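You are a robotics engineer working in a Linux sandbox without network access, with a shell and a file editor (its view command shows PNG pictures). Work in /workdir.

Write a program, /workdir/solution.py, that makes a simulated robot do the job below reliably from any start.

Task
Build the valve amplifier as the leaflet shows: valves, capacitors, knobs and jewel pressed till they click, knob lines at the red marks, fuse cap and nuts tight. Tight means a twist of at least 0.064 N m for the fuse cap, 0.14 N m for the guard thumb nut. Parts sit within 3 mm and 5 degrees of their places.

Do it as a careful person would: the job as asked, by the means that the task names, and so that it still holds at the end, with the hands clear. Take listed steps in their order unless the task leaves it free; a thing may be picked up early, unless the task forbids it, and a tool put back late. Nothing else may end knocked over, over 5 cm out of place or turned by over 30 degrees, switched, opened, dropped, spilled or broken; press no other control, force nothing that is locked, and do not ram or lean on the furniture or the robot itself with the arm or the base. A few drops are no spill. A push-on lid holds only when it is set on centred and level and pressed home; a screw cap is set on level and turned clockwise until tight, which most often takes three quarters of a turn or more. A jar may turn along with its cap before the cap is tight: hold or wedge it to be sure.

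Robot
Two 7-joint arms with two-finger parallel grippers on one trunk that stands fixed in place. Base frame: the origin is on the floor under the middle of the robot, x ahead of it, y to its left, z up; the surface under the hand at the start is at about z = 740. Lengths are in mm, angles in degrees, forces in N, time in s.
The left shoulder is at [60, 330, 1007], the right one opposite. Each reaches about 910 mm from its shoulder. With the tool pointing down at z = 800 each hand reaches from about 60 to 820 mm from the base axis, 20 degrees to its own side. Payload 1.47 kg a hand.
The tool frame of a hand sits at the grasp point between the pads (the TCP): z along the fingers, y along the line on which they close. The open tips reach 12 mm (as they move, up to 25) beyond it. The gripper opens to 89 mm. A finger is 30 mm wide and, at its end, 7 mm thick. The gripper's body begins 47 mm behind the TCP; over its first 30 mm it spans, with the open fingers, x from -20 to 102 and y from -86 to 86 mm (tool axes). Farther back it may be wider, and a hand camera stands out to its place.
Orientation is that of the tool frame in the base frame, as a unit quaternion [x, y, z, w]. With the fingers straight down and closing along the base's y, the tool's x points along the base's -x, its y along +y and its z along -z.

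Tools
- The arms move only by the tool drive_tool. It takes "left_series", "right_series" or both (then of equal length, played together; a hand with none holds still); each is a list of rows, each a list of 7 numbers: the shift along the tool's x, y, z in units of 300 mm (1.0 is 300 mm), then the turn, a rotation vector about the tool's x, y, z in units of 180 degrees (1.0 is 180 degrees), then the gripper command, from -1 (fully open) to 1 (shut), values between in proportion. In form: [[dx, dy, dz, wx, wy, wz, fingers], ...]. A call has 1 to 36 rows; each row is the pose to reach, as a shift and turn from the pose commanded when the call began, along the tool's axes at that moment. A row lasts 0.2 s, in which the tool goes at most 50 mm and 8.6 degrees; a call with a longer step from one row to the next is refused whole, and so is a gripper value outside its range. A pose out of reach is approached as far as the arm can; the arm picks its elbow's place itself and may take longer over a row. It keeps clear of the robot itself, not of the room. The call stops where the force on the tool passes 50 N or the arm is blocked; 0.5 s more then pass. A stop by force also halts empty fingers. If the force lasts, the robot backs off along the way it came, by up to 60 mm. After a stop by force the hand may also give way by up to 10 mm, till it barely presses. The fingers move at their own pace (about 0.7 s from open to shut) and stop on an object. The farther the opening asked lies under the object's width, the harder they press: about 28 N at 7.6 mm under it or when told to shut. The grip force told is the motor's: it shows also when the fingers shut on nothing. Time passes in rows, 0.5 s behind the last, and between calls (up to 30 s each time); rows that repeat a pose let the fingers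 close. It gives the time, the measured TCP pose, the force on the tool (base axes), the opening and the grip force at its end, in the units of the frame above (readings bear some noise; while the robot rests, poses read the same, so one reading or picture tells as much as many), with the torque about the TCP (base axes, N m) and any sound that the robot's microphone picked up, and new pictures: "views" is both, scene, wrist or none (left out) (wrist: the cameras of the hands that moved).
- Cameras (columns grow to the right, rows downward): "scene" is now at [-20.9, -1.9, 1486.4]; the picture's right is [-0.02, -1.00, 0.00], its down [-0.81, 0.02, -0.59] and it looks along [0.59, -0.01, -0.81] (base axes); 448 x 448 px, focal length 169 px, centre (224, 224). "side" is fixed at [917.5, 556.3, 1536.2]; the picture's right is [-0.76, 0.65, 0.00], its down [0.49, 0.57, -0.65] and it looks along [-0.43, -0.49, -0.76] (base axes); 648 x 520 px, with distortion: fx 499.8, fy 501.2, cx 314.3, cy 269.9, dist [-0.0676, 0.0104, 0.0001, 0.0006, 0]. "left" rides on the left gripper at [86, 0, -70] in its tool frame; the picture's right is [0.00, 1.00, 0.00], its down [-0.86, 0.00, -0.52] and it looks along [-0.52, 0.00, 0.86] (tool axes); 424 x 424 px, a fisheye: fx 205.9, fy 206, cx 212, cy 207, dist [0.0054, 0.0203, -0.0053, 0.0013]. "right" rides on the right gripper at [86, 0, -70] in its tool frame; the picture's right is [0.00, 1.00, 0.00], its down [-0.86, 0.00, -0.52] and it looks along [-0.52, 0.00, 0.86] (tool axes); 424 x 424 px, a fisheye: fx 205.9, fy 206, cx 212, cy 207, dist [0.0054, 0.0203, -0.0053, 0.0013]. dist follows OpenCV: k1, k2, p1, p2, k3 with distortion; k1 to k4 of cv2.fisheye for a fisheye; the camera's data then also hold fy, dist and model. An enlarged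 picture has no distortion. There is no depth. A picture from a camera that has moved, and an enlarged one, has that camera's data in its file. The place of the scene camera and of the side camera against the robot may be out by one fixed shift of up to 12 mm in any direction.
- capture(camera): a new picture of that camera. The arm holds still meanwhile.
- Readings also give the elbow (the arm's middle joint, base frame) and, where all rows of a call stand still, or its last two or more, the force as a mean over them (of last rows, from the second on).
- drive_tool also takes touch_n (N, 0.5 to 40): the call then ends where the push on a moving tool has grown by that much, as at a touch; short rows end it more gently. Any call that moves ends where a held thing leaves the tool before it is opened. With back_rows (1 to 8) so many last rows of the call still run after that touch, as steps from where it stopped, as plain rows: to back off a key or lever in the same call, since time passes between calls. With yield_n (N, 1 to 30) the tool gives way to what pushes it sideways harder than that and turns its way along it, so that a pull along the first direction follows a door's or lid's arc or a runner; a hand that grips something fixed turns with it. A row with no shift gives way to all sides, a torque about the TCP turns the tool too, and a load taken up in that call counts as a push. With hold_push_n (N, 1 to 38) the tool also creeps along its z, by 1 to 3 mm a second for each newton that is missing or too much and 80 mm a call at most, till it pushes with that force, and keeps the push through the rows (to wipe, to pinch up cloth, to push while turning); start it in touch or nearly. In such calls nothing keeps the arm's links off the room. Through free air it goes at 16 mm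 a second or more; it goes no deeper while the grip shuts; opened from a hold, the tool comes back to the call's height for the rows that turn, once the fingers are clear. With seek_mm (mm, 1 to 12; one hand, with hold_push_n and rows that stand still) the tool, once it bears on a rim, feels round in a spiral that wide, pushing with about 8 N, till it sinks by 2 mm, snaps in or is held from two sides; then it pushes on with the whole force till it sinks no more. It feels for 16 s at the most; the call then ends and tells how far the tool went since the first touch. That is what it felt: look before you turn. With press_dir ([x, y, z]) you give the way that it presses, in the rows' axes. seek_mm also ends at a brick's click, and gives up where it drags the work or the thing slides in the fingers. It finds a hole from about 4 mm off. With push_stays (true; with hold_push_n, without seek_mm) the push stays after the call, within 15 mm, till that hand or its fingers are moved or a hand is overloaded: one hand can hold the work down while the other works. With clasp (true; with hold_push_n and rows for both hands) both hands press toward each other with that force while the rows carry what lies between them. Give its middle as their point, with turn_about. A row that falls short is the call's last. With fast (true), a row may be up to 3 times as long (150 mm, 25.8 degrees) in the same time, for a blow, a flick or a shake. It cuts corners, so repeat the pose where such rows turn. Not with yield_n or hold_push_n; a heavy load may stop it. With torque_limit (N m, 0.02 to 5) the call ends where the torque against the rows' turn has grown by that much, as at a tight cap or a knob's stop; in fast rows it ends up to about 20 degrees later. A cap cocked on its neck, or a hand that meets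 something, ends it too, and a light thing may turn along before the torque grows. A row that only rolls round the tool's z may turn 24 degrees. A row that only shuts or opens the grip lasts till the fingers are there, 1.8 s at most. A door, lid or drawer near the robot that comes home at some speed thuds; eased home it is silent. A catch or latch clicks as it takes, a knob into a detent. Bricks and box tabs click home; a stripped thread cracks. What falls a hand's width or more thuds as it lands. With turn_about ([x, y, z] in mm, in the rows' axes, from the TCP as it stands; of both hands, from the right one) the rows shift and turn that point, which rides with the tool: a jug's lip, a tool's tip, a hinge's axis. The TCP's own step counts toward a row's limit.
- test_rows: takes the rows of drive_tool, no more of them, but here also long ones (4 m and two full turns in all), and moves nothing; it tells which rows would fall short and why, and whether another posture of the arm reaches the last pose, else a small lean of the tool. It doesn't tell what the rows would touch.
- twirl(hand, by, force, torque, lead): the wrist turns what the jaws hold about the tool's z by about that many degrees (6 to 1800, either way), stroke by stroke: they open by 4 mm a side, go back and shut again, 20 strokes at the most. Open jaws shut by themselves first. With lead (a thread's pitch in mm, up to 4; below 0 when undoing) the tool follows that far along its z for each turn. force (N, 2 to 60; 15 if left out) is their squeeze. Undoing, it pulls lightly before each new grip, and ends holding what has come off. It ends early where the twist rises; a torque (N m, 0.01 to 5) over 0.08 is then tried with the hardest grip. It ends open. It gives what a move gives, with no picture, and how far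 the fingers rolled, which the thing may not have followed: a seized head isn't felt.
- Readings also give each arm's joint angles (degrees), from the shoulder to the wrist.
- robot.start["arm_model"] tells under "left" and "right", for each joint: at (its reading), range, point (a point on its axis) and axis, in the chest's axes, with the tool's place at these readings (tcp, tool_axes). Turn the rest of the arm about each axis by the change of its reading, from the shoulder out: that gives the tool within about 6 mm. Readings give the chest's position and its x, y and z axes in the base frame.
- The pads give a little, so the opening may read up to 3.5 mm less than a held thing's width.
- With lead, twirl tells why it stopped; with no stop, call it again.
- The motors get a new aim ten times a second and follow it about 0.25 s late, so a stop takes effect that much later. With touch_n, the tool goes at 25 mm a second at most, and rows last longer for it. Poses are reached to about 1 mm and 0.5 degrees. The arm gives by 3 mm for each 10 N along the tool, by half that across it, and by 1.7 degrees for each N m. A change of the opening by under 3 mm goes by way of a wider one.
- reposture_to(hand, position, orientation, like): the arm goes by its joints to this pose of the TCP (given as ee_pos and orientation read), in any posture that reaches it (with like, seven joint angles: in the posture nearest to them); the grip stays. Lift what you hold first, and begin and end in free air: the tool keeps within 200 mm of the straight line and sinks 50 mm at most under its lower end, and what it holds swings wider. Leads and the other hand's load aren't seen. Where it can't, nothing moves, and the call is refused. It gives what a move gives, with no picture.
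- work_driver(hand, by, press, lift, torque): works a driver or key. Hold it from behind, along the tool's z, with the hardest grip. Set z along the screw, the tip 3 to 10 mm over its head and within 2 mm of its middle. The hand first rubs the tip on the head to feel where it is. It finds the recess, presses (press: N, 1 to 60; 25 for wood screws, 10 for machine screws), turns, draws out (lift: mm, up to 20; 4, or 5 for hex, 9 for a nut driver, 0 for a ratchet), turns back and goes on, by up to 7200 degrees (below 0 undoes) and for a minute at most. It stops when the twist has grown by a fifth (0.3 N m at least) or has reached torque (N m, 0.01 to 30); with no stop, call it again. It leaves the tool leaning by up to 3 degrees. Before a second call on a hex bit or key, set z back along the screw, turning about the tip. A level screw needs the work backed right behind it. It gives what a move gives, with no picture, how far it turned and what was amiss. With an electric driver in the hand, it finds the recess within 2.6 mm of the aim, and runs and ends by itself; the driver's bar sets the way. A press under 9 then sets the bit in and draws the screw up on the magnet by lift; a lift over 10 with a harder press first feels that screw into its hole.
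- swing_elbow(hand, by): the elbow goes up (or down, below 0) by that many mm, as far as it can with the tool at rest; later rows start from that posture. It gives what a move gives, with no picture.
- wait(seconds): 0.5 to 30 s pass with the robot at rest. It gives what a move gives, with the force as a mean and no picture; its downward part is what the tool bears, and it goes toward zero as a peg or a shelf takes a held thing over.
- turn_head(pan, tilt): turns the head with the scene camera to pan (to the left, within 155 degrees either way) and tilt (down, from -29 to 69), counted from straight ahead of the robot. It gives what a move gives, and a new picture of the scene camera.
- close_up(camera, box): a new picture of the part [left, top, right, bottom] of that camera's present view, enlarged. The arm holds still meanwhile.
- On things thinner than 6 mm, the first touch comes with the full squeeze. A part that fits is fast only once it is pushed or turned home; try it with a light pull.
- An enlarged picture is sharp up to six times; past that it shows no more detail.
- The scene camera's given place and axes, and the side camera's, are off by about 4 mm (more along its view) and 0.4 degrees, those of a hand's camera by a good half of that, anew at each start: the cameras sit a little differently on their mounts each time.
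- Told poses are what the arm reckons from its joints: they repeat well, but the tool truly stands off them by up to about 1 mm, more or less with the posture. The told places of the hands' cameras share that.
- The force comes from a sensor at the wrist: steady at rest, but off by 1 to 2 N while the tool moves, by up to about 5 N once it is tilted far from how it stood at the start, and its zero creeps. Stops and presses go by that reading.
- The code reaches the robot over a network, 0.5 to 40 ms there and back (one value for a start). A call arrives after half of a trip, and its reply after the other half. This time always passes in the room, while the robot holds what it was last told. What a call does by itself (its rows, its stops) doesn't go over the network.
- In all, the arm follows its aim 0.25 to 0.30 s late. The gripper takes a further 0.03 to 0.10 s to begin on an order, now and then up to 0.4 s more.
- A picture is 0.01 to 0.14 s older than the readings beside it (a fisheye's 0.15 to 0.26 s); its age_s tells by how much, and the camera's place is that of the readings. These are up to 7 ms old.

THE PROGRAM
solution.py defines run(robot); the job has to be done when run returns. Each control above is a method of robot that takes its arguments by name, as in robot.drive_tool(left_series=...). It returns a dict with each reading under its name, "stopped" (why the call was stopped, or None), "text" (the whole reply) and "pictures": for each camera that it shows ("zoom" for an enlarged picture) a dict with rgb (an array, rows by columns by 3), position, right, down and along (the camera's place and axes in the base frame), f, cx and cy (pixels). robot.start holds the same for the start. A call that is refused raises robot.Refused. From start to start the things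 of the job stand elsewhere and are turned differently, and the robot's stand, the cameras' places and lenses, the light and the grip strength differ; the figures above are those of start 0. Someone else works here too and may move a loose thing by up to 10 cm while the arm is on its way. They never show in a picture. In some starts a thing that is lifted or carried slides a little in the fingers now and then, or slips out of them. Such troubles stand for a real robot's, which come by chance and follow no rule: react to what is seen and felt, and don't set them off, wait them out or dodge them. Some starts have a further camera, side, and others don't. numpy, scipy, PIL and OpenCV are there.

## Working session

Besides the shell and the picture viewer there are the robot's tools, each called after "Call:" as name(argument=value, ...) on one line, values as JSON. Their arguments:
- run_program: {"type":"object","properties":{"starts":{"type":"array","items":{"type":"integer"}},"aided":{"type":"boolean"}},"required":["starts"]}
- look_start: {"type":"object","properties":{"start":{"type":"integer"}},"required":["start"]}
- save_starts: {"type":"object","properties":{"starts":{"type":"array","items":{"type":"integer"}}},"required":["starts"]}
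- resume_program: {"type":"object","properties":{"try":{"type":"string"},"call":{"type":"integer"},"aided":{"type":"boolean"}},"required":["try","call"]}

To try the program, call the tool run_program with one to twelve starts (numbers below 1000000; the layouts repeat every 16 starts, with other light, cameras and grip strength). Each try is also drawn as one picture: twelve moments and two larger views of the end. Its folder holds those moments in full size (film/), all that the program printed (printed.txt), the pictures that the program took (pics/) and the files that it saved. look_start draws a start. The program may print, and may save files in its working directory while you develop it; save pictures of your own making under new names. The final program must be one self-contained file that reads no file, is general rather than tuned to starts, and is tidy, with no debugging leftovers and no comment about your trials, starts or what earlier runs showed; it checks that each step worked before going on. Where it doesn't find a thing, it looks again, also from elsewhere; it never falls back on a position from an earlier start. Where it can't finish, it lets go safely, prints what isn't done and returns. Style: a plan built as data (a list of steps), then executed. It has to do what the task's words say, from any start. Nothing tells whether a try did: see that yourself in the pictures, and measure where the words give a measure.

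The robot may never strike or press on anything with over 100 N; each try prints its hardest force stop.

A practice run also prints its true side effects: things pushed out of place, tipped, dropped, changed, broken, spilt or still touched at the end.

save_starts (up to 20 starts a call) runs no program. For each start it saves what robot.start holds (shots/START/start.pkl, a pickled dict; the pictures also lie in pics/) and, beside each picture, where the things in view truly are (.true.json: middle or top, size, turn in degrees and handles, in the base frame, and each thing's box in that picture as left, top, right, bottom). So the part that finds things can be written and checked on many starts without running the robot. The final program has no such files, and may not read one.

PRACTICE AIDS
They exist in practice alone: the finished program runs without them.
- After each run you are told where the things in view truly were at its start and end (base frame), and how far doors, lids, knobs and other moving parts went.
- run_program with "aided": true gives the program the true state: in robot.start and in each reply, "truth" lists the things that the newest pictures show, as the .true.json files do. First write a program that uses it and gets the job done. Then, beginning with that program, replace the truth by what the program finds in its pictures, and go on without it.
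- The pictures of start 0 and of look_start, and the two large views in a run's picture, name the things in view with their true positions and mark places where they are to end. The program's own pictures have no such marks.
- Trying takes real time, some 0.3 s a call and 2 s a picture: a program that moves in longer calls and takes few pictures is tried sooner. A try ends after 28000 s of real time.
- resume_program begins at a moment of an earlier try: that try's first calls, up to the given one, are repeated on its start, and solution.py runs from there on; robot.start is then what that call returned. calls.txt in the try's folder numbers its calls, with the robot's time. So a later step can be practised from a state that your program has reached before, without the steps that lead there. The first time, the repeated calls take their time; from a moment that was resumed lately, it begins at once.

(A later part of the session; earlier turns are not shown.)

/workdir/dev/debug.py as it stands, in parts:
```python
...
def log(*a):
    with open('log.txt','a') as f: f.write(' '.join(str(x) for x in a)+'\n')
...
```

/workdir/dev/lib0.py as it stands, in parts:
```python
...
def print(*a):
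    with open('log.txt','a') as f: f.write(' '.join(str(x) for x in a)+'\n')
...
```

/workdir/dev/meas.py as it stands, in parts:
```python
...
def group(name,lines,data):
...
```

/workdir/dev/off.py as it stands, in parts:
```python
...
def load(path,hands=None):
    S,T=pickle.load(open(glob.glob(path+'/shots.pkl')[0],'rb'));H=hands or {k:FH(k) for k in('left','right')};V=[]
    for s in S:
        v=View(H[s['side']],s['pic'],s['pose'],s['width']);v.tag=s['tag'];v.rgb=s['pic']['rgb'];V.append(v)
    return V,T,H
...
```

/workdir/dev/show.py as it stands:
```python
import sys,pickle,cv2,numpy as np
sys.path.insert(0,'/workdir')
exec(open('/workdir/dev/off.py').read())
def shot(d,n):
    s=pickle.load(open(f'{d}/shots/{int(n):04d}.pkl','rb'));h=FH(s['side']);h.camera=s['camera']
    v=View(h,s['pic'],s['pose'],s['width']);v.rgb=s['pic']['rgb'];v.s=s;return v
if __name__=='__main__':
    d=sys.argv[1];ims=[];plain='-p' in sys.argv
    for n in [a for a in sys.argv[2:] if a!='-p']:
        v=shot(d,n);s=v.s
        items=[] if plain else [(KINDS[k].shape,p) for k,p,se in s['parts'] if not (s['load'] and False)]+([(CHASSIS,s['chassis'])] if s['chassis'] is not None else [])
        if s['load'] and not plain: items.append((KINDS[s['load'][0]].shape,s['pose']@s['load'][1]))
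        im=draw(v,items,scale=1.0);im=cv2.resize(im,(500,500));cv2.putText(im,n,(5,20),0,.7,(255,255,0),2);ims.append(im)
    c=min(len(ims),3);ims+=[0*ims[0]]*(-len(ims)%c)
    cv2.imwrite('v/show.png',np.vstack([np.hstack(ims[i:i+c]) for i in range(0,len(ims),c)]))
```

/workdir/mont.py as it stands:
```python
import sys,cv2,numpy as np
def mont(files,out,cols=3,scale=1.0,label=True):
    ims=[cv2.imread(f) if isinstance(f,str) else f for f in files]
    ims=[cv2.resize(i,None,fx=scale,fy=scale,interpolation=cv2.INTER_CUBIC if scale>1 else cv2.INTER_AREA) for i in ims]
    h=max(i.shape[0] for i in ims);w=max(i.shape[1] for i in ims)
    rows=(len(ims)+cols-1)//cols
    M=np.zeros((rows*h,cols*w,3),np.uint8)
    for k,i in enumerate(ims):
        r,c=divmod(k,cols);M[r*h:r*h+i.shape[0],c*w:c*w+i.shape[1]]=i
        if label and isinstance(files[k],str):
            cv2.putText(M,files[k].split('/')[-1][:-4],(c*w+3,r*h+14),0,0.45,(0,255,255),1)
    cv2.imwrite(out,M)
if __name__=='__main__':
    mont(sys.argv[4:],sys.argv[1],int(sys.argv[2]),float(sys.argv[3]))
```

```bash
cd /workdir && grep -H "starting over" runs/02[68]_*/printed.txt | cut -c1-150; grep -H TROUBLE runs/02[01]_*/log.txt | cut -c1-150; cat dev/t23.py dev/off.py
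```

```text
runs/026_start46/printed.txt:starting over: the knob is not where it was seen
runs/026_start46/printed.txt:starting over: the guard plate does not go home
runs/026_start46/printed.txt:starting over: the guard plate does not go home
runs/026_start46/printed.txt:starting over: the guard plate does not go home
runs/026_start46/printed.txt:starting over: the guard plate does not go home
runs/026_start46/printed.txt:starting over: the guard plate does not go home
runs/026_start46/printed.txt:starting over: the guard plate does not go home
runs/026_start46/printed.txt:starting over: the guard plate does not go home
runs/026_start46/printed.txt:starting over: the thumb nut does not go into its seat
runs/026_start46/printed.txt:starting over: the thumb nut does not go into its seat
runs/026_start46/printed.txt:starting over: the thumb nut does not go into its seat
runs/026_start46/printed.txt:starting over: the thumb nut does not go into its seat
runs/026_start46/printed.txt:starting over: the thumb nut does not go into its seat
runs/026_start46/printed.txt:starting over: the thumb nut does not go into its seat
runs/026_start46/printed.txt:starting over: the thumb nut does not go into its seat
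runs/026_start46/printed.txt:starting over: the thumb nut does not go into its seat
runs/026_start46/printed.txt:starting over: the thumb nut does not go into its seat
runs/026_start47/printed.txt:starting over: the knob slipped out of the fingers
runs/026_start47/printed.txt:starting over: the guard plate slipped out of the fingers
runs/026_start48/printed.txt:starting over: the small valve is not where it was seen
runs/026_start48/printed.txt:starting over: the thumb nut is not where it was seen
runs/028_start53/printed.txt:starting over: the large valve slipped out of the fingers
runs/028_start54/printed.txt:starting over: the large valve is not where it was seen
runs/028_start54/printed.txt:starting over: the large valve is not where it was seen
runs/028_start54/printed.txt:starting over: the knob does not go into its seat
runs/028_start55/printed.txt:starting over: the large valve does not go home
runs/028_start55/printed.txt:starting over: the large valve slipped out of the fingers
runs/028_start55/printed.txt:starting over: the large valve is not where it was seen
runs/028_start56/printed.txt:starting over: the small valve slipped out of the fingers
runs/028_start56/printed.txt:starting over: the knob is not where it was seen
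runs/028_start56/printed.txt:starting over: the guard plate slipped out of the fingers
runs/028_start58/printed.txt:starting over: the transformer cover is not where it was seen
runs/028_start62/printed.txt:starting over: the capacitor slipped out of the fingers
runs/028_start62/printed.txt:starting over: the small valve slipped out of the fingers
runs/028_start62/printed.txt:starting over: the small valve is not where it was seen
runs/028_start62/printed.txt:starting over: the small valve is not where it was seen
runs/028_start62/printed.txt:starting over: the small valve is not where it was seen
runs/028_start62/printed.txt:starting over: the small valve is not where it was seen
runs/028_start62/printed.txt:starting over: the small valve is not where it was seen
runs/028_start62/printed.txt:starting over: the small valve is not where it was seen
runs/028_start62/printed.txt:starting over: the small valve is not where it was seen
runs/028_start62/printed.txt:starting over: the small valve is not where it was seen
runs/028_start62/printed.txt:starting over: the small valve is not where it was seen
runs/028_start62/printed.txt:starting over: the small valve is not where it was seen
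runs/028_start62/printed.txt:starting over: the small valve is not where it was seen
runs/028_start62/printed.txt:starting over: the small valve is not where it was seen
runs/028_start62/printed.txt:starting over: the small valve is not where it was seen
runs/028_start62/printed.txt:starting over: the small valve is not where it was seen
runs/020_start32/log.txt:TROUBLE the large valve does not go home
runs/020_start32/log.txt:TROUBLE the fuse cap is not where it was seen
runs/020_start32/log.txt:TROUBLE the chassis is not found
runs/020_start32/log.txt:TROUBLE the guard plate is out of reach
runs/020_start32/log.txt:TROUBLE no guard plate is found
runs/020_start32/log.txt:TROUBLE no guard plate is found
runs/020_start32/log.txt:TROUBLE no guard plate is found
runs/020_start32/log.txt:TROUBLE no guard plate is found
runs/020_start32/log.txt:TROUBLE no guard plate is found
runs/020_start32/log.txt:TROUBLE the fingers shut to 0.0 mm instead of 4 mm
runs/020_start34/log.txt:TROUBLE the small valve does not go home
runs/020_start34/log.txt:TROUBLE the small valve does not go home
runs/020_start34/log.txt:TROUBLE the small valve does not go home
runs/020_start34/log.txt:TROUBLE the small valve does not go home
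runs/020_start34/log.txt:TROUBLE the small valve does not go home
runs/020_start34/log.txt:TROUBLE the small valve does not go home
runs/020_start34/log.txt:TROUBLE the small valve does not go home
runs/020_start34/log.txt:TROUBLE the fuse is not where it was seen
runs/020_start35/log.txt:TROUBLE the small valve does not go home
runs/020_start35/log.txt:TROUBLE the chassis is not found
runs/020_start35/log.txt:TROUBLE the guard plate is not where it was seen
runs/020_start35/log.txt:TROUBLE no guard plate is found
runs/020_start35/log.txt:TROUBLE the guard plate is not where it was seen
runs/020_start35/log.txt:TROUBLE no guard plate is found
runs/020_start35/log.txt:TROUBLE the guard plate is not where it was seen
runs/020_start35/log.txt:TROUBLE no guard plate is found
runs/020_start35/log.txt:TROUBLE the guard plate is not where it was seen
runs/020_start35/log.txt:TROUBLE no guard plate is found
runs/020_start35/log.txt:TROUBLE no guard plate is found
runs/020_start35/log.txt:TROUBLE the guard plate is not where it was seen
runs/020_start35/log.txt:TROUBLE no guard plate is found
runs/020_start35/log.txt:TROUBLE the guard plate is not where it was seen
runs/020_start35/log.txt:TROUBLE no guard plate is found
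runs/020_start36/log.txt:TROUBLE the small valve does not go home
runs/020_start36/log.txt:TROUBLE the small valve does not go home
runs/020_start36/log.txt:TROUBLE the small valve is not where it was seen
runs/020_start36/log.txt:TROUBLE the small valve slipped out of the fingers
runs/020_start36/log.txt:TROUBLE the small valve does not go home
runs/020_start36/log.txt:TROUBLE the small valve does not go home
runs/020_start36/log.txt:TROUBLE the small valve does not go home
runs/020_start36/log.txt:TROUBLE the small valve slipped out of the fingers
runs/020_start36/log.txt:TROUBLE the small valve slipped out of the fingers
runs/020_start36/log.txt:TROUBLE the small valve is out of reach
runs/020_start36/log.txt:TROUBLE the small valve is out of reach
runs/020_start37/log.txt:TROUBLE the fuse is not where it was seen
runs/020_start37/log.txt:TROUBLE the fuse cap is not where it was seen
runs/020_start37/log.txt:TROUBLE the fuse cap is not where it was seen
runs/021_start39/log.txt:TROUBLE the large valve does not go home
runs/021_start39/log.txt:TROUBLE the knob slipped out of the fingers
runs/021_start41/log.txt:TROUBLE the guard plate does not go into its seat
runs/021_start42/log.txt:TROUBLE the guard plate does not go home
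runs/021_start44/log.txt:TROUBLE the sleeve slipped out of the fingers
exec(open('/workdir/dev/show.py').read().split("\nif __name__")[0])
def survey(d):
    n=int([l for l in open(d+'/log.txt') if l.startswith('SURVEY')][0].split()[1])
    return [shot(d,f[-8:-4]) for f in sorted(glob.glob(d+'/shots/*.pkl')) if int(f[-8:-4])>n][:36]
def mosaic(V,z,box,s=1.5):
    X,Y=np.meshgrid(np.arange(box[1],box[0],-1/s),np.arange(box[3],box[2],-1/s),indexing='ij');P=np.dstack([X,Y,X*0+z])
    best=np.full(X.shape,1e9);out=np.zeros(X.shape+(3,),np.uint8)
    for v in V:
        U=v.project(P);ok=v.shows(U);dist=span(P,v.camera[:3,3]);m=ok&(dist<best)
        out[m]=sample(v.rgb,U)[m];best[m]=dist[m]
    return np.clip(out[:,:,::-1]*1.2,0,255).astype(np.uint8)
if __name__=='__main__':
    cv2.imwrite('v/show.png',np.vstack([mosaic(survey(d),770,(230,730,-400,600),1.1) for d in sys.argv[1:]]))
import pickle,glob,numpy as np,cv2,sys,time,os
sys.path.insert(0,'/workdir');os.chdir('/workdir')
from mont import mont
np.set_printoptions(precision=2,suppress=True,linewidth=200)
LOG=[]
def log(*a): LOG.append(' '.join(str(x) for x in a))
for f in sorted(glob.glob('src/[a-h]_*.py')): exec(compile(open(f).read(),f,'exec'))
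class FR: start=pickle.load(open('shots/0/start.pkl','rb'))
def FH(side): return Hand(FR,dict(FR.start),side)
def load(path,hands=None):
    S,T=pickle.load(open(glob.glob(path+'/shots.pkl')[0],'rb'));H=hands or {k:FH(k) for k in('left','right')};V=[]
    for s in S:
        v=View(H[s['side']],s['pic'],s['pose'],s['width']);v.tag=s['tag'];v.rgb=s['pic']['rgb'];V.append(v)
    return V,T,H
def tpose(t): return standing(t['centre'][0],t['centre'][1],t['foot_top_z'][0],t['yaw'])
def draw(v,items,scale=1.5,gain=1.3,crop=None):
    im=cv2.resize(np.clip(v.rgb[:,:,::-1]*gain,0,255).astype(np.uint8),None,fx=scale,fy=scale,interpolation=cv2.INTER_CUBIC)
    for shape,pose in items:
        P=edges_seen(shape,pose,v)[0]
        if not len(P): continue
        U=v.project(P)
        for u,ok in zip(U,v.shows(U)): cv2.circle(im,(int((u[0]+.5)*scale),int((u[1]+.5)*scale)),1,(0,255,0) if ok else (0,0,255),-1)
    if crop:
        u=(v.project(apply(pose,UP*shape.size[2]/2))+.5)*scale;im=cv2.getRectSubPix(im,(crop,crop),tuple(u))
    return im
def calib(V,T,H,tag='chassis'):
    ch=[t for t in T if 'chassis' in t['name']][0];C=[v for v in V if v.tag==tag]
    p=fit(CHASSIS,tpose(ch),C,(20,20,0,0,0,5),(6,6,4,3,2,1.5,1,1),hands=list(H.values()));return p,C
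def bench(n):
    c,tr,P,bare,cl=pickle.load(open(f'v/bench{n}.pkl','rb'));B=Bench(c)
    B.trays,B.parts,B.clutter,B.stale=tr,[Part(KINDS[k],p) for k,p in P],cl,False;return B
```

```bash
cd /workdir && grep -v picture runs/033_start40/log.txt | cut -c1-220 | head -150
```

```text
state /workdir/runs/021_start40/state7.pkl
   #376 506.5 r drive 4  p[428.7  18.7 965.3] F[-0.7 -0.3  0.1] M[ 0.04 -0.12  0.02] w30.3 q=[   4    0   64 -126] 
   #377 509.6 r repos   p[ 299.3 -559.8 1079.9] F[-0.4 -0.3  0.5] M[ 0.06 -0.05  0.03] w30.3 q=[-1  0 84 -3] 
   #378 510.6 r drive 2  p[ 300.6 -560.7 1080.2] F[-0.6 -0.4  0.3] M[ 0.07 -0.1   0.02] w30.3 q=[-1  0 83 -4] 
   #379 513.9 l repos   p[ 537.1 -362.9  965.9] F[ 0.9 -0.1 -1.3] M[-0.13 -0.03 -0.13] w82.5 q=[-19  77  12 -66] 
   #380 514.8 l drive 2  p[ 536.7 -363.   966.7] F[ 0.8 -0.1 -1.2] M[-0.12 -0.03 -0.12] w26.1 q=[-19  78  12 -67] 
confirm jewel [ 0.43  1.58 -0.  ] support 0.71 [ 544.27 -374.14  746.04]
   #382 517.9 l drive 2  p[ 538.6 -360.6  966.4] F[ 1.  -0.2 -1.2] M[-0.13 -0.02 -0.13] w26.1 q=[-17  79  14 -71] 
transfer jewel left False 25.6 lean 60 60 [462.73 598.73 748.  ]
   #383 519.8 l drive 7  p[ 529.6 -342.6  787.3] F[ 1.  -0.2 -1.1] M[-0.11 -0.02 -0.12] w26.1 q=[  -5  120    9 -120] 
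confirm last jewel [ 0.16 -0.78  0.02] -0.0 support 0.59
   #385 520.6 l drive 1  p[ 529.6 -343.8  787.6] F[ 1.2 -0.3 -1.6] M[-0.17 -0.03 -0.15] w26.1 q=[  -5  120   10 -120] 
   #386 522.3 l drive 6 {'touch_n': 8} p[ 538.1 -361.4  775.4] F[ 1.1 -0.1 -1.7] M[-0.19 -0.05 -0.14] w26.1 q=[  -6  106    8 -104] 
   #387 523.7 l drive 2  p[ 538.  -361.5  775.4] F[ 1.  -0.2 -1.2] M[-0.13 -0.02 -0.13] w15.6 q=[  -6  106    8 -104] 
   #388 525.0 l drive 4  p[ 538.5 -361.9  800.6] F[ 1.  -0.2 -1.4] M[-0.15 -0.03 -0.14] w15.6 q=[  -6  104    8 -101] 
   #389 527.1 l drive 7  p[ 538.5 -361.8  969.1] F[ 1.  -0.4 -1.2] M[-0.1  -0.02 -0.13] w15.6 q=[-17  77  14 -69] 
   #390 531.8 l repos   p[433.8 604.  969.9] F[ 0.6  0.  -0.7] M[ 0.    0.01 -0.02] w15.6 q=[  5  38  44 100] 
   #391 532.8 l drive 2  p[433.9 604.2 970. ] F[ 0.4 -0.1 -0.8] M[-0.01 -0.03 -0.02] w15.6 q=[  5  38  45 100] 
   #392 541.0 l drive 36 {'touch_n': 3} p[434.6 604.7 787.8] F[ 0.  -0.4 -0.7] M[ 0.04 -0.07  0.01] w15.6 q=[ 6 70 23 65] 
   #393 545.7 l drive 35 {'touch_n': 3} p[434.9 604.4 769.3] F[ 0.  -0.5  0. ] M[ 0.06 -0.03  0.01] w15.6 q=[ 7 74 22 60] stopped in row 21 (left hand): the force on the tool changed by as much as was asked; the comma
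   #394 547.1 l drive 2  p[434.9 604.3 769.4] F[ 0.3 -0.1 -0.2] M[ 0.01 -0.02 -0.03] w35.7 q=[ 7 74 22 60] 
   #395 548.6 l drive 4  p[407.  609.5 817.2] F[ 0.5 -0.1 -0.7] M[ 0.   -0.02 -0.02] w36.0 q=[ 3 63 27 69] 
cpu 4.036063828
   #396 550.5 l drive 7  p[407.2 609.9 969.1] F[ 0.4  0.1 -0.5] M[-0.01 -0.02 -0.03] w39.6 q=[ 1 38 46 97] 
   #397 553.1 l repos   p[480. 616. 965.] F[-0.4 -0.2 -0.5] M[ 0.02 -0.08 -0.01] w39.9 q=[ 4 -1 65  0] 
   #398 554.1 l drive 2  p[480.4 615.9 965. ] F[ 0.   0.2 -0.5] M[-0.03 -0.01 -0.02] w39.9 q=[ 4 -1 64  0] 
LOOK jewel side 399
   #400 556.7 l repos   p[468.6 574.9 965.4] F[-0.3  0.1 -0.8] M[-0.02 -0.05 -0.02] w39.9 q=[  7   0  63 -96] 
   #401 557.7 l drive 2  p[468.5 575.2 964.6] F[ 0.1  0.3 -0.9] M[-0.06  0.   -0.02] w39.9 q=[  7   0  63 -97] 
LOOK jewel side 402
   #403 562.2 l repos   p[437.5 619.9 965.1] F[ 0.1  0.2 -0.7] M[-0.03  0.   -0.02] w39.9 q=[-1  0 63 97] 
   #404 563.1 l drive 2  p[437.5 621.  964.9] F[-0.3 -0.2 -0.8] M[ 0.02 -0.05 -0.01] w39.9 q=[-1  0 63 96] 
LOOK jewel side 405
RESULT jewel side [] 90
   #406 565.5 l repos   p[457.7 600.1 964.7] F[ 0.3  0.2 -0.4] M[-0.04  0.03 -0.01] w39.9 q=[ 0  0 63 45] 
   #407 566.4 l drive 2  p[456.5 600.5 965.8] F[ 0.1 -0.2 -0.6] M[ 0.03 -0.01 -0.02] w24.0 q=[ 0  0 63 45] 
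confirm jewel [0.67 0.28 0.  ] support 0.64 [464.51 599.3  748.  ]
   #409 570.6 l repos   p[452.1 573.3 965.3] F[ 0.1  0.4 -0.8] M[-0.07  0.01 -0.01] w24.0 q=[   0    0   62 -133] 
   #410 571.6 l drive 2  p[453.3 573.  965.3] F[-0.2  0.5 -0.8] M[-0.07 -0.04 -0.02] w24.0 q=[   0    0   63 -132] 
confirm jewel [0.29 0.14 0.02] support 0.64 [464.8  599.44 748.02]
   #412 576.5 l repos   p[458.2 600.8 965.4] F[-0.2 -0.1 -0.8] M[ 0.01 -0.05 -0.01] w24.0 q=[-5  0 63 46] 
   #413 577.5 l drive 2  p[458.3 600.6 964.3] F[-0.2  0.2 -0.6] M[-0.03 -0.05 -0.02] w24.0 q=[-5  0 63 47] 
transfer jewel left False 4.3 lean 0 90 [347.92 180.16 748.04]
   #414 579.4 l drive 7  p[458.  600.4 793.4] F[-0.3  0.  -0.8] M[-0.01 -0.05 -0.01] w24.0 q=[-1  0 36 46] 
confirm last jewel [-0.02 -0.16  0.06] -0.2 support 0.5
   #416 580.2 l drive 1  p[457.7 600.3 793.2] F[ 0.   0.  -0.7] M[-0.01  0.   -0.02] w24.0 q=[-1  1 37 46] 
   #417 582.1 l drive 7 {'touch_n': 8} p[458.7 601.  767.2] F[ 0.   0.2 -0.4] M[-0.03 -0.01 -0.02] w24.0 q=[-1  1 32 46] 
   #418 583.5 l drive 2  p[458.6 601.  767.2] F[-0.3  0.  -0.6] M[ 0.   -0.06 -0.02] w14.4 q=[-1  1 32 46] 
   #419 584.8 l drive 4  p[458.5 600.6 792.9] F[-0.1 -0.1 -0.8] M[ 0.01 -0.04 -0.02] w14.1 q=[-2  1 36 46] 
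   #420 587.5 l drive 7  p[458.7 600.4 966.7] F[ 0.  -0.1 -0.8] M[ 0.02 -0.01 -0.02] w14.1 q=[-3  0 63 46] 
   #421 591.6 l repos   p[353.8 176.2 966.5] F[ 0.   0.1 -0.8] M[-0.01 -0.02 -0.02] w14.1 q=[-14  -7  65 -84] 
   #422 592.6 l drive 2  p[353.8 176.2 967.5] F[-0.1  0.1 -1. ] M[-0.02 -0.02 -0.02] w14.1 q=[-14  -7  65 -84] 
   #423 600.5 l drive 36 {'touch_n': 3} p[353.2 177.6 792.5] F[ 0.  -0.2 -0.6] M[ 0.03 -0.01 -0.02] w14.1 q=[-17  -4  29 -88] 
   #424 606.6 l drive 34 {'touch_n': 3} p[353.6 177.1 766.5] F[-0.1 -0.2 -0.7] M[ 0.02 -0.02 -0.01] w14.1 q=[-16   0  23 -90] stopped in row 28 (left hand): the force on the tool changed by as much as was asked; the comm
   #425 607.8 l drive 2  p[353.6 177.  766.5] F[-0.3  0.  -0.6] M[-0.01 -0.05 -0.01] w34.5 q=[-16   0  23 -90] 
   #426 609.1 l drive 4  p[353.9 177.8 821.8] F[-0.2 -0.3 -0.5] M[ 0.05 -0.04 -0.02] w34.5 q=[-16  -5  36 -86] 
cpu 1.4136698540000001
   #427 610.9 l drive 6  p[354.2 177.3 965.2] F[-0.2 -0.4 -1. ] M[ 0.04 -0.03 -0.02] w40.5 q=[-12  -6  65 -85] 
   #428 613.3 l repos   p[379.3 165.  965. ] F[ 0.   0.  -0.5] M[-0.01 -0.01 -0.01] w40.5 q=[ 1  0 63  0] 
   #429 614.2 l drive 2  p[378.1 165.2 964.8] F[ 0.1 -0.1 -0.7] M[ 0.01  0.   -0.01] w40.5 q=[ 0  0 62  0] 
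LOOK jewel inverted 430
   #431 616.7 l repos   p[336.5 155.9 965.1] F[ 0.1  0.1 -0.7] M[ 0.    0.   -0.01] w40.5 q=[-11  -6  64 -90] 
   #432 617.6 l drive 2  p[337.5 155.9 965. ] F[ 0.   0.1 -0.6] M[-0.01 -0.02 -0.02] w40.5 q=[-11  -6  65 -90] 
LOOK jewel inverted 433
   #434 621.6 l repos   p[361.8 204.3 964.2] F[-0.2 -0.1 -0.8] M[ 0.01 -0.05 -0.02] w40.5 q=[36 21 68 76] 
   #435 622.6 l drive 2  p[362.6 205.3 965.8] F[ 0.  -0.3 -0.7] M[ 0.04 -0.02 -0.02] w40.5 q=[36 21 68 76] 
LOOK jewel inverted 436
RESULT jewel inverted [] 91
   #437 624.7 l drive 3  p[353.5 177.3 965.3] F[ 0.1  0.1 -0.7] M[-0.02  0.01 -0.01] w23.1 q=[37 21 68 70] 
confirm jewel [-1.41 -0.96 -0.  ] support 0.61 [346.34 180.11 748.04]
   #439 627.9 l repos   p[348.  149.2 964.8] F[ 0.1 -0.2 -0.8] M[ 0.03  0.   -0.01] w23.1 q=[-14  -7  64 -60] 
   #440 628.9 l drive 2  p[349.3 149.  965.1] F[-0.1 -0.3 -0.6] M[ 0.04 -0.03 -0.02] w23.1 q=[-14  -7  64 -60] 
confirm jewel [0.33 0.57 0.05] support 0.63 [346.68 180.68 748.09]
   #442 631.3 l drive 4  p[352.5 178.5 965.1] F[ 0.1 -0.3 -0.7] M[ 0.05  0.   -0.03] w23.1 q=[-19 -10  65 -81] 
transfer jewel left False 3.8 lean 0 91 [461.66 603.86 748.08]
   #443 633.3 l drive 7  p[353.5 177.4 793.6] F[-0.3  0.2 -0.7] M[-0.03 -0.05 -0.01] w23.1 q=[-24  -6  29 -86] 
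confirm last jewel [0.   0.03 0.05] 0.1 support 0.61
   #445 634.1 l drive 1  p[352.5 177.5 792.9] F[ 0.2 -0.5 -0.5] M[ 0.08  0.01 -0.01] w23.1 q=[-24  -6  29 -86] 
   #446 636.0 l drive 7 {'touch_n': 8} p[352.3 177.2 767.5] F[-0.2 -0.3 -0.9] M[ 0.05 -0.04 -0.01] w23.1 q=[-24   0  23 -90] 
   #447 637.1 l drive 2  p[352.3 177.2 767.4] F[-0.1  0.  -0.9] M[ 0.   -0.03 -0.02] w14.1 q=[-24   0  23 -90] 
   #448 638.5 l drive 4  p[353.2 177.7 792.3] F[-0.2 -0.1 -0.7] M[ 0.01 -0.04 -0.01] w14.1 q=[-24  -4  28 -87] 
   #449 640.6 l drive 8  p[351.5 178.2 967.8] F[-0.1 -0.2 -1. ] M[ 0.01 -0.02 -0.02] w14.1 q=[-19 -10  66 -81] 
   #450 644.7 l repos   p[455.8 601.  967.4] F[-0.1  0.  -0.6] M[-0.01 -0.03 -0.02] w14.1 q=[-15   0  64  90] 
   #451 645.6 l drive 2  p[455.7 599.7 967.5] F[-0.3  0.  -0.8] M[ 0.   -0.04 -0.01] w14.1 q=[-15   0  63  90] 
   #452 653.6 l drive 36 {'touch_n': 3} p[455.  600.6 792.3] F[-0.2 -0.2 -0.6] M[ 0.03 -0.04 -0.01] w14.1 q=[-14   6  37  85] 
   #453 659.7 l drive 35 {'touch_n': 3} p[455.3 600.8 767.2] F[-0.2 -0.1 -0.4] M[ 0.01 -0.03 -0.02] w14.1 q=[-13   8  33  84] stopped in row 28 (left hand): the force on the tool changed by as much as was asked; the comm
   #454 661.1 l drive 2  p[455.3 600.8 767.3] F[ 0.   0.  -0.9] M[ 0.01 -0.01 -0.02] w34.5 q=[-13   8  33  84] 
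   #455 662.4 l drive 4  p[455.7 600.7 822.3] F[-0.5 -0.2 -0.3] M[ 0.02 -0.09 -0.02] w34.5 q=[-15   5  41  86] 
cpu 2.1967659180000005
   #456 664.2 l drive 6  p[455.3 600.1 965.2] F[-0.2 -0.2 -1. ] M[ 0.03 -0.05 -0.01] w40.5 q=[-16   0  63  90] 
   #457 666.7 l repos   p[478.8 616.4 964.4] F[-0.4 -0.1 -0.5] M[ 0.01 -0.08 -0.01] w40.5 q=[-3  1 64  0] 
   #458 667.6 l drive 2  p[478.7 616.3 965.5] F[-0.3 -0.1 -0.8] M[ 0.01 -0.07 -0.01] w40.5 q=[-3  1 64  0] 
LOOK jewel side2 459
   #460 670.2 l repos   p[467.5 574.9 964.7] F[ 0.  -0.1 -0.8] M[ 0.   -0.01 -0.01] w40.5 q=[  0   0  63 -97] 
   #461 671.2 l drive 2  p[467.5 575.1 965.9] F[-0.4 -0.1 -0.6] M[ 0.01 -0.07 -0.01] w40.5 q=[  0   0  63 -97] 
LOOK jewel side2 462
   #463 675.7 l repos   p[436.1 620.7 965.3] F[-0.3 -0.2 -0.9] M[ 0.03 -0.06 -0.01] w40.5 q=[-7  0 63 96] 
   #464 676.7 l drive 2  p[436.3 619.6 965.2] F[-0.4  0.  -0.6] M[ 0.   -0.07 -0.02] w40.5 q=[-7  0 63 97] 
LOOK jewel side2 465
RESULT jewel side2 [] 91
   #466 680.1 l repos   p[440.8 590.2 966.3] F[ 0.1 -0.5  0. ] M[ 0.05 -0.01  0.05] w40.5 q=[ -1  -1 -36   0] 
   #467 681.5 l drive 2  p[440.9 590.2 966.2] F[ 0.1 -0.5 -0.3] M[ 0.07 -0.04  0.05] w26.4 q=[  0   1 -36   0] 
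confirm jewel [-0.33  0.38 -0.  ] support 0.75 [460.84 604.63 748.07]
   #469 684.9 l repos   p[450.2 573.6 965.3] F[-0.1  0.2 -0.9] M[-0.03 -0.03  0.  ] w26.4 q=[  -5    0   62 -132] 
   #470 685.8 l drive 2  p[449.8 573.5 965.1] F[-0.1  0.1 -1.1] M[-0.02 -0.03 -0.01] w26.4 q=[  -5    0   63 -132] 
confirm jewel [0.07 0.35 0.01] support 0.67 [460.91 604.98 748.09]
   #472 689.9 l repos   p[440.2 590.8 966.5] F[-0.2 -0.1  0.2] M[ 0.   -0.02  0.  ] w26.4 q=[  0   0 -36   0] 
   #473 690.8 l drive 2  p[440.2 591.1 966.3] F[ 0.1 -0.3  0.1] M[ 0.03 -0.01  0.03] w26.4 q=[  0   0 -36   0] 
transfer jewel left False 21.3 lean 60 31 [354. 177. 740.]
   #474 692.8 l drive 7  p[425.7 581.3 779.1] F[-0.1  0.   0.2] M[ 0.   -0.02 -0.02] w26.4 q=[ -1   0 -81   1] 
confirm last jewel [-0.   -0.12  0.02] -0.3 support 0.66
   #476 693.6 l drive 1  p[425.6 580.3 779.4] F[ 0.  -0.2  0.2] M[ 0.02 -0.01  0.02] w26.4 q=[ -1  -1 -81   1] 
   #477 695.3 l drive 6 {'touch_n': 8} p[440.1 591.  767.7] F[ 0.1 -0.5  0. ] M[ 0.05 -0.02  0.05] w26.4 q=[ -2  -1 -79   1] 
   #478 696.5 l drive 2  p[439.9 591.1 768.8] F[ 0.  -0.4  0. ] M[ 0.04 -0.02  0.03] w15.6 q=[ -2  -1 -78   1] 
   #479 697.8 l drive 4  p[440.4 590.9 793.5] F[-0.1 -0.1  0.1] M[ 0.02 -0.02 -0.01] w15.6 q=[ -2  -1 -75   1] 
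   #480 700.0 l drive 8  p[440.6 590.7 968.6] F[ 0.  -0.2 -0.2] M[ 0.04 -0.05  0.02] w15.6 q=[ -3  -1 -35   0] 
   #481 704.1 l repos   p[343.9 195.3 969.4] F[ 0.4  0.1 -1.3] M[-0.1  -0.01 -0.04] w15.6 q=[27 55 68 94] 
   #482 705.1 l drive 2  p[344.8 195.6 970.5] F[ 0.1 -0.1 -1.4] M[-0.07 -0.05 -0.02] w15.6 q=[27 55 68 94] 
   #483 713.2 l drive 36 {'touch_n': 3} p[344.5 195.1 789.1] F[ 0.4  0.1 -0.8] M[-0.06 -0.01 -0.04] w15.6 q=[48 96 30 54] 
   #484 718.3 l drive 35 {'touch_n': 3} p[345.1 195.7 769.5] F[ 0.3 -0.2 -1.2] M[-0.05 -0.04 -0.03] w15.6 q=[ 49 103  24  44] stopped in row 23 (left hand): the force on the tool changed by as much as was asked; the comm
   #485 719.5 l drive 2  p[344.9 194.5 769.5] F[ 0.4 -0.2 -1.3] M[-0.05 -0.02 -0.03] w35.7 q=[ 49 103  24  44] 
   #486 721.4 l drive 4  p[331.1 220.4 816. ] F[ 0.4 -0.3 -1.4] M[-0.05 -0.03 -0.03] w35.7 q=[29 80 35 65] 
cpu 1.5765588370000003
   #487 723.3 l drive 7  p[331.5 220.4 970.5] F[ 0.1 -0.2 -1.6] M[-0.08 -0.07 -0.02] w39.6 q=[18 48 67 94] 
   #488 725.9 l repos   p[380.6 164.3 964.9] F[-0.5 -0.1 -1.2] M[ 0.   -0.08  0.  ] w39.6 q=[ 1  0 63  0] 
   #489 726.8 l drive 2  p[379.1 163.7 964.7] F[ 0.1 -0.3 -1.1] M[ 0.04  0.   -0.01] w39.6 q=[ 1  0 63  0] 
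LOOK jewel upright 490
   #491 729.3 l repos   p[337.4 154.7 965.1] F[ 0.  -0.3 -0.8] M[ 0.04 -0.02  0.  ] w39.6 q=[-11  -6  64 -90] 
   #492 730.3 l drive 2  p[337.7 154.6 965.3] F[ 0.1  0.  -0.9] M[ 0.    0.   -0.01] w39.6 q=[-11  -6  65 -90] 
LOOK jewel upright 493
   #494 734.2 l repos   p[363.3 204.  965.6] F[ 0.   0.1 -1. ] M[-0.02 -0.02 -0.02] w39.6 q=[36 21 68 76] 
   #495 735.2 l drive 2  p[363.4 204.2 964.5] F[ 0.1 -0.1 -0.9] M[ 0.01  0.   -0.01] w39.6 q=[36 21 68 76] 
LOOK jewel upright 496
RESULT jewel upright [] 0
   #497 740.5 l repos   p[466.3 326.6 966. ] F[ 0.6 -0.2 -0.7] M[ 0.03 -0.09  0.02] w39.6 q=[ -58 -125   32   93] 
   #498 741.4 l drive 2  p[467.7 327.8 966.2] F[ 0.4 -0.3 -0.6] M[ 0.04 -0.08  0.03] w29.7 q=[ -57 -125   33   93] 
confirm thumb nut [-0.36  0.15  0.  ] support 0.81 [481.42 328.04 740.05]
   #500 744.0 l drive 2  p[466.  328.6 966.3] F[ 0.5 -0.2 -0.5] M[ 0.03 -0.06  0.01] w29.7 q=[ -61 -127   26   88] 
transfer thumb nut left False 22.6 lean 60 60 [462.88 598.7  749.9 ]
   #501 745.6 l drive 7  p[446.2 328.3 802.2] F[ 0.3 -0.3 -0.8] M[ 0.04 -0.12  0.03] w29.7 q=[-110 -175   46   96] 
confirm last thumb nut [-0.31 -0.15 -0.01] -0.0 support 0.69
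   #503 746.4 l drive 1  p[446.3 328.  799.5] F[ 0.6 -0.1 -0.7] M[ 0.02 -0.09  0.  ] w29.7 q=[-116 -175   48   81] 
   #504 747.8 l drive 9 {'touch_n': 8} p[452.6 329.1 790. ] F[ 0.5 -0.1 -1. ] M[ 0.01 -0.13  0.  ] w29.7 q=[-136 -175   50   44] 
   #505 749.1 l drive 2  p[453.6 329.  790.1] F[ 0.4 -0.3 -0.9] M[ 0.03 -0.11  0.03] w0.0 q=[-136 -175   50   44] 
   #506 750.5 l drive 2  p[453.6 329.  790. ] F[ 0.5 -0.3 -0.8] M[ 0.03 -0.09  0.02] w30.0 q=[-136 -175   50   44] 
   #507 751.4 l drive 2  p[431.4 330.  803.6] F[ 0.9 -0.2 -1.1] M[ 0.03 -0.11  0.  ] w30.0 q=[-131 -175   47   52] 
TROUBLE the thumb nut is not in the grip: the fingers shut to 0.0 mm instead of 19.8 mm
   #508 753.3 l drive 7  p[431.7 330.5 966.5] F[ 1.  -0.4 -0.6] M[ 0.04 -0.05  0.05] w30.0 q=[ -74 -120   55   56] 
   #509 757.9 l drive 3  p[384.8 265.4 965.5] F[ 0.4 -0.6 -0.5] M[ 0.07 -0.06  0.08] w30.9 q=[ -39 -102   67   92] 
confirm fuse cap [-0.6  -0.24 -0.  ] support 0.63 [398.86 267.6  739.95]
```

```bash
cd /workdir && grep -v picture runs/033_start40/log.txt | cut -c1-200 | sed -n '150,400p' | grep -E -B3 -A8 "REFUSED|TROUBLE" | head -150; grep -E "^(RESULT|transfer|TROUBLE|REFUSED)" runs/033_start40/log.txt
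```

```text
   #578 894.3 l drive 2  p[377.5 496.5 783.9] F[ 0.2  0.  -0.7] M[ 0.04 -0.11  0.  ] w0.0 q=[  37  152   52 -176] 
   #579 895.7 l drive 2  p[377.5 496.5 783.9] F[ 0.  -0.2 -0.8] M[ 0.05 -0.13  0.02] w30.9 q=[  37  152   52 -176] 
   #580 896.6 l drive 3  p[366.1 493.2 790.7] F[ 0.1 -0.2 -0.8] M[ 0.04 -0.12  0.01] w30.9 q=[  37  151   52 -172] 
TROUBLE the fuse cap is not in the grip: the fingers shut to 0.0 mm instead of 21.0 mm
   #581 899.1 l drive 8  p[365.8 493.4 966.3] F[-0.1 -0.1 -0.7] M[ 0.03 -0.13 -0.01] w30.9 q=[   8  107   13 -107] 
   #582 905.4 l repos   p[ 299.5  560.7 1080.7] F[-0.3 -0.1 -1. ] M[ 0.   -0.06 -0.02] w30.9 q=[ 0  0 83 -3] 
   #583 906.4 l drive 2  p[ 300.8  559.7 1078.8] F[-0.5  0.1 -1.5] M[-0.03 -0.09 -0.01] w30.9 q=[-1  0 83 -4] 
   #584 909.4 r repos   p[ 521.6 -195.7  966.1] F[-0.6 -0.2  1. ] M[-0.03  0.09  0.01] w30.3 q=[ 10   3 -36   0] 
   #585 910.4 r drive 2  p[ 522.1 -196.4  966.5] F[-0.2 -0.2  0.8] M[-0.02  0.09  0.03] w35.7 q=[ 10   2 -36   1] 
confirm knob [-0.95  0.4  -0.  ] support 0.65 [ 535.   -192.03  745.98]
   #587 913.7 r repos   p[ 512.6 -179.7  964.5] F[-0.3  0.   0.8] M[-0.01 -0.05  0.02] w35.7 q=[  -5    0   63 -133] 
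   #588 914.7 r drive 2  p[ 513.1 -179.8  966.1] F[-0.6 -0.1  0.7] M[ 0.01 -0.09  0.01] w35.7 q=[  -5    0   63 -133] 
--
   #596 928.5 r drive 2  p[ 521.9 -196.   778. ] F[-0.6 -0.1  1.1] M[-0.03  0.06  0.  ] w25.5 q=[ 14   2 -74 -10] 
   #597 929.9 r drive 4  p[ 521.4 -195.7  802.9] F[-0.8  0.   1.1] M[-0.06  0.1  -0.03] w25.5 q=[ 15   3 -71 -10] 
   #598 931.8 r drive 7  p[ 520.7 -196.3  971.9] F[-0.4  0.   0.9] M[-0.05  0.11 -0.02] w25.5 q=[ 16  -3 -34   4] 
REFUSED [ 407.82 -210.18  969.82]
   #599 934.2 r drive 9  p[ 520.8 -195.1  979.4] F[-0.8 -0.1  0.6] M[ 0.   -0.13  0.01] w25.5 q=[-16   1  65   0] 
   #600 937.3 r repos   p[ 407.6 -210.3  979.7] F[-0.1 -0.4  0.1] M[ 0.05 -0.01  0.01] w25.5 q=[ 25  10  66 123] 
   #601 939.0 r drive 6  p[ 407.8 -210.1  969.4] F[-0.3 -0.3  0.4] M[ 0.   -0.02 -0.01] w25.5 q=[ 7 39 51 96] 
   #602 947.1 r drive 36 {'touch_n': 3} p[ 408.1 -210.3  792.2] F[-0.7 -0.1  0.3] M[-0.03 -0.07 -0.04] w25.5 q=[ 6 76 24 57] 
   #603 952.9 r drive 35 {'touch_n': 3} p[ 408.7 -210.   769.5] F[-0.2 -0.3  1.1] M[-0.02 -0.01  0.  ] w25.5 q=[ 7 84 23 49] stopped in row 26 (right hand): the force on the tool changed by as much as
   #604 954.0 r drive 2  p[ 408.6 -210.   769.5] F[-0.3 -0.4  0.6] M[ 0.   -0.01  0.01] w45.6 q=[ 7 84 23 49] 
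   #605 955.5 r drive 4  p[ 397.4 -235.2  816.9] F[-0.1 -0.2  1. ] M[-0.03  0.03  0.02] w45.6 q=[ 4 65 28 64] 
cpu 7.463620990000003
--
   #692 1112.4 r drive 2  p[ 403.8 -193.3  780.8] F[-0.7 -0.3  0.9] M[-0.02  0.03  0.  ] w25.5 q=[  96  168   34 -142] 
   #693 1113.8 r drive 4  p[ 403.6 -193.3  805.5] F[-0.4 -0.6  0.2] M[0.03 0.   0.05] w25.5 q=[  82  164   29 -138] 
   #694 1115.7 r drive 7  p[ 403.5 -194.   977.8] F[-0.2 -0.7  0.3] M[0.03 0.03 0.07] w25.5 q=[ -4 111 -20 -99] 
REFUSED [ 392.99 -286.35  969.54]
   #695 1117.7 r drive 7  p[ 403.8 -194.3  982.1] F[-0.1 -0.2  0.1] M[ 0.02 -0.04  0.02] w25.5 q=[ -96  150  -74 -149] 
REFUSED [ 392.99 -286.35  981.18]
   #696 1120.0 r drive 21  p[ 398.3 -231.3  975.4] F[-0.8 -0.3  0.8] M[ 0.08 -0.07  0.07] w25.5 q=[ -78  116  -95 -176] 
   #697 1121.0 r drive 36 {'touch_n': 3} p[ 396.8 -233.   968.1] F[-0.3 -0.2  0.6] M[ 0.05 -0.01  0.04] w25.5 q=[ -77  115  -94 -176] 
   #698 1128.4 r drive 34 {'touch_n': 3} p[ 397.1 -232.4  934.6] F[-0.2 -0.2  0.8] M[0.05 0.   0.04] w25.5 q=[ -82  114  -88 -174] 
   #699 1129.5 r drive 2  p[ 397.1 -232.4  934.6] F[-0.2 -0.3  1.1] M[0.08 0.01 0.03] w45.3 q=[ -82  114  -88 -174]  heard: thud
   #700 1130.9 r drive 4  p[ 384.1 -215.6  985.6] F[-0.5 -0.1  0.5] M[ 0.02 -0.05  0.05] w45.3 q=[ -76  119  -94 -175] 
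cpu 3.249585615000001
   #701 1136.0 r repos   p[ 428.3 -243.6  964.9] F[-0.3 -0.2  0.7] M[ 0.01 -0.03  0.02] w45.3 q=[ 0  0 62  0] 
   #702 1136.9 r drive 2  p[ 428.4 -243.4  964.9] F[-0.3 -0.4  0.6] M[ 0.04 -0.06  0.01] w39.9 q=[ 0  0 63  0] 
transfer jewel left False 25.6 lean 60 60 [462.73 598.73 748.  ]
RESULT jewel side [] 90
transfer jewel left False 4.3 lean 0 90 [347.92 180.16 748.04]
RESULT jewel inverted [] 91
transfer jewel left False 3.8 lean 0 91 [461.66 603.86 748.08]
RESULT jewel side2 [] 91
transfer jewel left False 21.3 lean 60 31 [354. 177. 740.]
RESULT jewel upright [] 0
transfer thumb nut left False 22.6 lean 60 60 [462.88 598.7  749.9 ]
TROUBLE the thumb nut is not in the grip: the fingers shut to 0.0 mm instead of 19.8 mm
transfer fuse cap left False 21.4 lean 60 60 [458.04 610.76 750.5 ]
RESULT fuse cap side [(array([ 1.84, -0.45,  0.47]), 90)] 90
transfer fuse cap left False 30.3 lean 30 120 [417.  507.  761.9]
RESULT fuse cap inverted [(array([ 0.42, -0.22,  0.05]), 180)] 180
transfer fuse cap left False 21.7 lean 60 120 [445.24 602.04 750.49]
TROUBLE the fuse cap is not in the grip: the fingers shut to 0.0 mm instead of 21.0 mm
transfer knob right False 18.4 lean 60 60 [ 420.54 -180.83  753.  ]
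REFUSED [ 407.82 -210.18  969.82]
RESULT knob side [(array([ 2.08, -1.17,  0.  ]), 90)] 90
transfer knob right False 3.5 lean 0 90 [ 504.58 -483.1   753.  ]
RESULT knob inverted [(array([-3.46, -9.04, -0.  ]), 90)] 90
transfer knob right False 4.3 lean 0 90 [ 425.28 -185.73  753.  ]
RESULT knob side2 [(array([ 0.59, -0.74,  0.01]), 90)] 90
transfer knob right False 23.0 lean 50 39 [ 417. -291.  740.]
REFUSED [ 392.99 -286.35  969.54]
REFUSED [ 392.99 -286.35  981.18]
RESULT knob upright [] 28
```

```bash
cd /workdir && python3 -c "
import pickle,numpy as np
np.set_printoptions(precision=3,suppress=True,linewidth=200)
s=pickle.load(open('shots/0/start.pkl','rb'))
for side in ('left','right'):
    m=s['arm_model'][side]
    for k,v in m.items(): print(side,k,np.array(v))
"
```

```text
left at [  39.97  -12.08  -13.31  119.57   -2.99   72.17 -152.14]
left range [[-175.  175.]
 [-116.  118.]
 [-175.  175.]
 [  -3.  181.]
 [-175.  175.]
 [ -95.  178.]
 [-175.  175.]]
left point [[ 60.  330.    0. ]
 [ 60.  330.    0. ]
 [ 13.  369.4 286.5]
 [ 59.1 346.5 297.2]
 [370.2 186.7 266.3]
 [370.2 186.7 266.3]
 [437.6 151.3 169.4]]
left axis [[ 0.     0.    -1.   ]
 [ 0.642  0.766  0.   ]
 [ 0.16  -0.134 -0.978]
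 [ 0.453  0.89  -0.048]
 [-0.842  0.445  0.305]
 [ 0.467  0.884  0.002]
 [-0.002 -0.001  1.   ]]
left slides [False False False False False False False]
left tcp [437.8 151.5  19.6]
left tool_axes [[-1.    -0.    -0.002]
 [-0.     1.     0.001]
 [ 0.002  0.001 -1.   ]]
right at [  92.93  -40.02  -62.46  119.63  -35.01   82.99 -138.08]
right range [[-175.  175.]
 [-116.  118.]
 [-175.  175.]
 [  -3.  181.]
 [-175.  175.]
 [ -95.  178.]
 [-175.  175.]]
right point [[  60.  -330.     0. ]
 [  60.  -330.     0. ]
 [  69.6 -518.2  224.4]
 [ 115.2 -497.2  240. ]
 [ 403.3 -297.7  261.8]
 [ 403.3 -297.7  261.8]
 [ 459.9 -246.7  165. ]]
right axis [[ 0.     0.     1.   ]
 [-0.999 -0.051  0.   ]
 [ 0.033 -0.642  0.766]
 [-0.496  0.655  0.57 ]
 [ 0.738  0.664 -0.12 ]
 [-0.669  0.743  0.001]
 [ 0.001  0.002 -1.   ]]
right slides [False False False False False False False]
right tcp [ 460.  -246.4   15.2]
right tool_axes [[-1.    -0.001 -0.001]
 [-0.001  1.     0.002]
 [ 0.001  0.002 -1.   ]]
```

```bash
cd /workdir && grep -c REFUSED runs/02[01]_*/log.txt; python3 - <<'E'
import re,glob,numpy as np
for f in sorted(glob.glob('runs/02[01]_*/log.txt')):
    last=''
    seen=set()
    for l in open(f):
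        if l.startswith('transfer'): last=l.strip()
        m=re.search(r'q=\[([^\]]*)\]',l)
        if m:
            q=np.array(m.group(1).split(),int)
            if (abs(q[1])>110 or abs(q[3])>170 or q[2]<-85) and last not in seen:
                seen.add(last);print(f[5:16],last[:90],q,l.split()[0])
E
grep -h "^transfer" runs/021_*/log.txt | grep False | awk '{print $0}' | cut -c1-100
```

```text
runs/020_start32/log.txt:0
runs/020_start33/log.txt:0
runs/020_start34/log.txt:0
runs/020_start35/log.txt:0
runs/020_start36/log.txt:1
runs/020_start37/log.txt:0
runs/021_start38/log.txt:0
runs/021_start39/log.txt:1
runs/021_start40/log.txt:0
runs/021_start41/log.txt:0
runs/021_start42/log.txt:0
runs/021_start43/log.txt:0
runs/021_start44/log.txt:1
runs/021_start45/log.txt:0
020_start33 transfer small valve right False 14.0 lean 40 50 [ 510. -498.  740.] [ 104  141   20 -114] #267
020_start36 transfer capacitor right False 11.9 lean 40 40 [ 516. -177.  740.] [  16  149    8 -160] #175
020_start36 transfer large valve right False 18.2 lean 50 50 [ 516. -177.  740.] [   2  154   23 -164] #401
020_start36 transfer small valve left False 14.0 lean 40 50 [495. 531. 740.] [  84  146   22 -120] #606
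020_start36 transfer small valve left False 14.1 lean 40 50 [444. 237. 740.] [ 10 143  29  21] #730
020_start36 transfer small valve left False 16.6 lean 30 60 [495. 531. 740.] [ 28  13 -86 -14] #995
021_start38 transfer large valve right False 14.0 lean 40 50 [ 357. -150.  740.] [ -13 -114   20  144] #355
021_start39 transfer capacitor right False 14.9 lean 40 50 [ 480. -327.  740.] [  -1 -117   24  -33] #195
021_start43 transfer large valve right False 15.4 lean 50 50 [ 504. -150.  740.] [  -7 -147   24  162] #363
021_start44 transfer capacitor right False 14.1 lean 40 50 [ 516. -477.  740.] [  94  143   21 -116] #170
021_start44 transfer capacitor left False 14.2 lean 40 50 [456. 264. 740.] [  47 -111   29  107] #253
021_start44 transfer large valve right False 14.2 lean 40 50 [ 516. -477.  740.] [   3 -115   25  -35] #452
021_start45 transfer capacitor right False 14.1 lean 40 50 [ 528. -441.  740.] [  93  144   20 -117] #160
021_start45 transfer large valve right False 10.6 lean 30 30 [ 450. -147.  740.] [-121 -120  -51  120] #385
transfer large valve right False 13.5 lean 10 100 [ 516.04 -564.19  754.  ]
transfer large valve right False 14.0 lean 40 50 [ 357. -150.  740.]
transfer thumb nut left False 13.1 lean 20 20 [411. 180. 740.]
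transfer capacitor right False 18.7 lean 20 110 [ 503.5  -229.34  752.4 ]
transfer capacitor right False 14.9 lean 40 50 [ 480. -327.  740.]
transfer large valve right False 10.7 lean 30 30 [ 480. -171.  740.]
transfer large valve right False 8.8 lean 20 20 [ 504. -150.  740.]
transfer large valve right False 15.4 lean 50 50 [ 504. -150.  740.]
transfer capacitor right False 4.0 lean 0 90 [ 474.9  -135.32  752.4 ]
transfer capacitor right False 14.1 lean 40 50 [ 516. -477.  740.]
transfer capacitor right False 23.5 lean 30 120 [ 472.56 -162.72  752.4 ]
transfer capacitor left False 14.2 lean 40 50 [456. 264. 740.]
transfer large valve right False 16.0 lean 10 100 [ 486.67 -150.12  754.  ]
transfer large valve right False 14.2 lean 40 50 [ 516. -477.  740.]
transfer thumb nut left False 7.8 lean 20 20 [459. 264. 740.]
transfer capacitor right False 6.0 lean 0 90 [ 474.89 -135.32  752.4 ]
transfer capacitor right False 14.1 lean 40 50 [ 528. -441.  740.]
transfer large valve right False 10.6 lean 30 30 [ 450. -147.  740.]
transfer small valve right False 8.7 lean 20 20 [ 450. -147.  740.]
```

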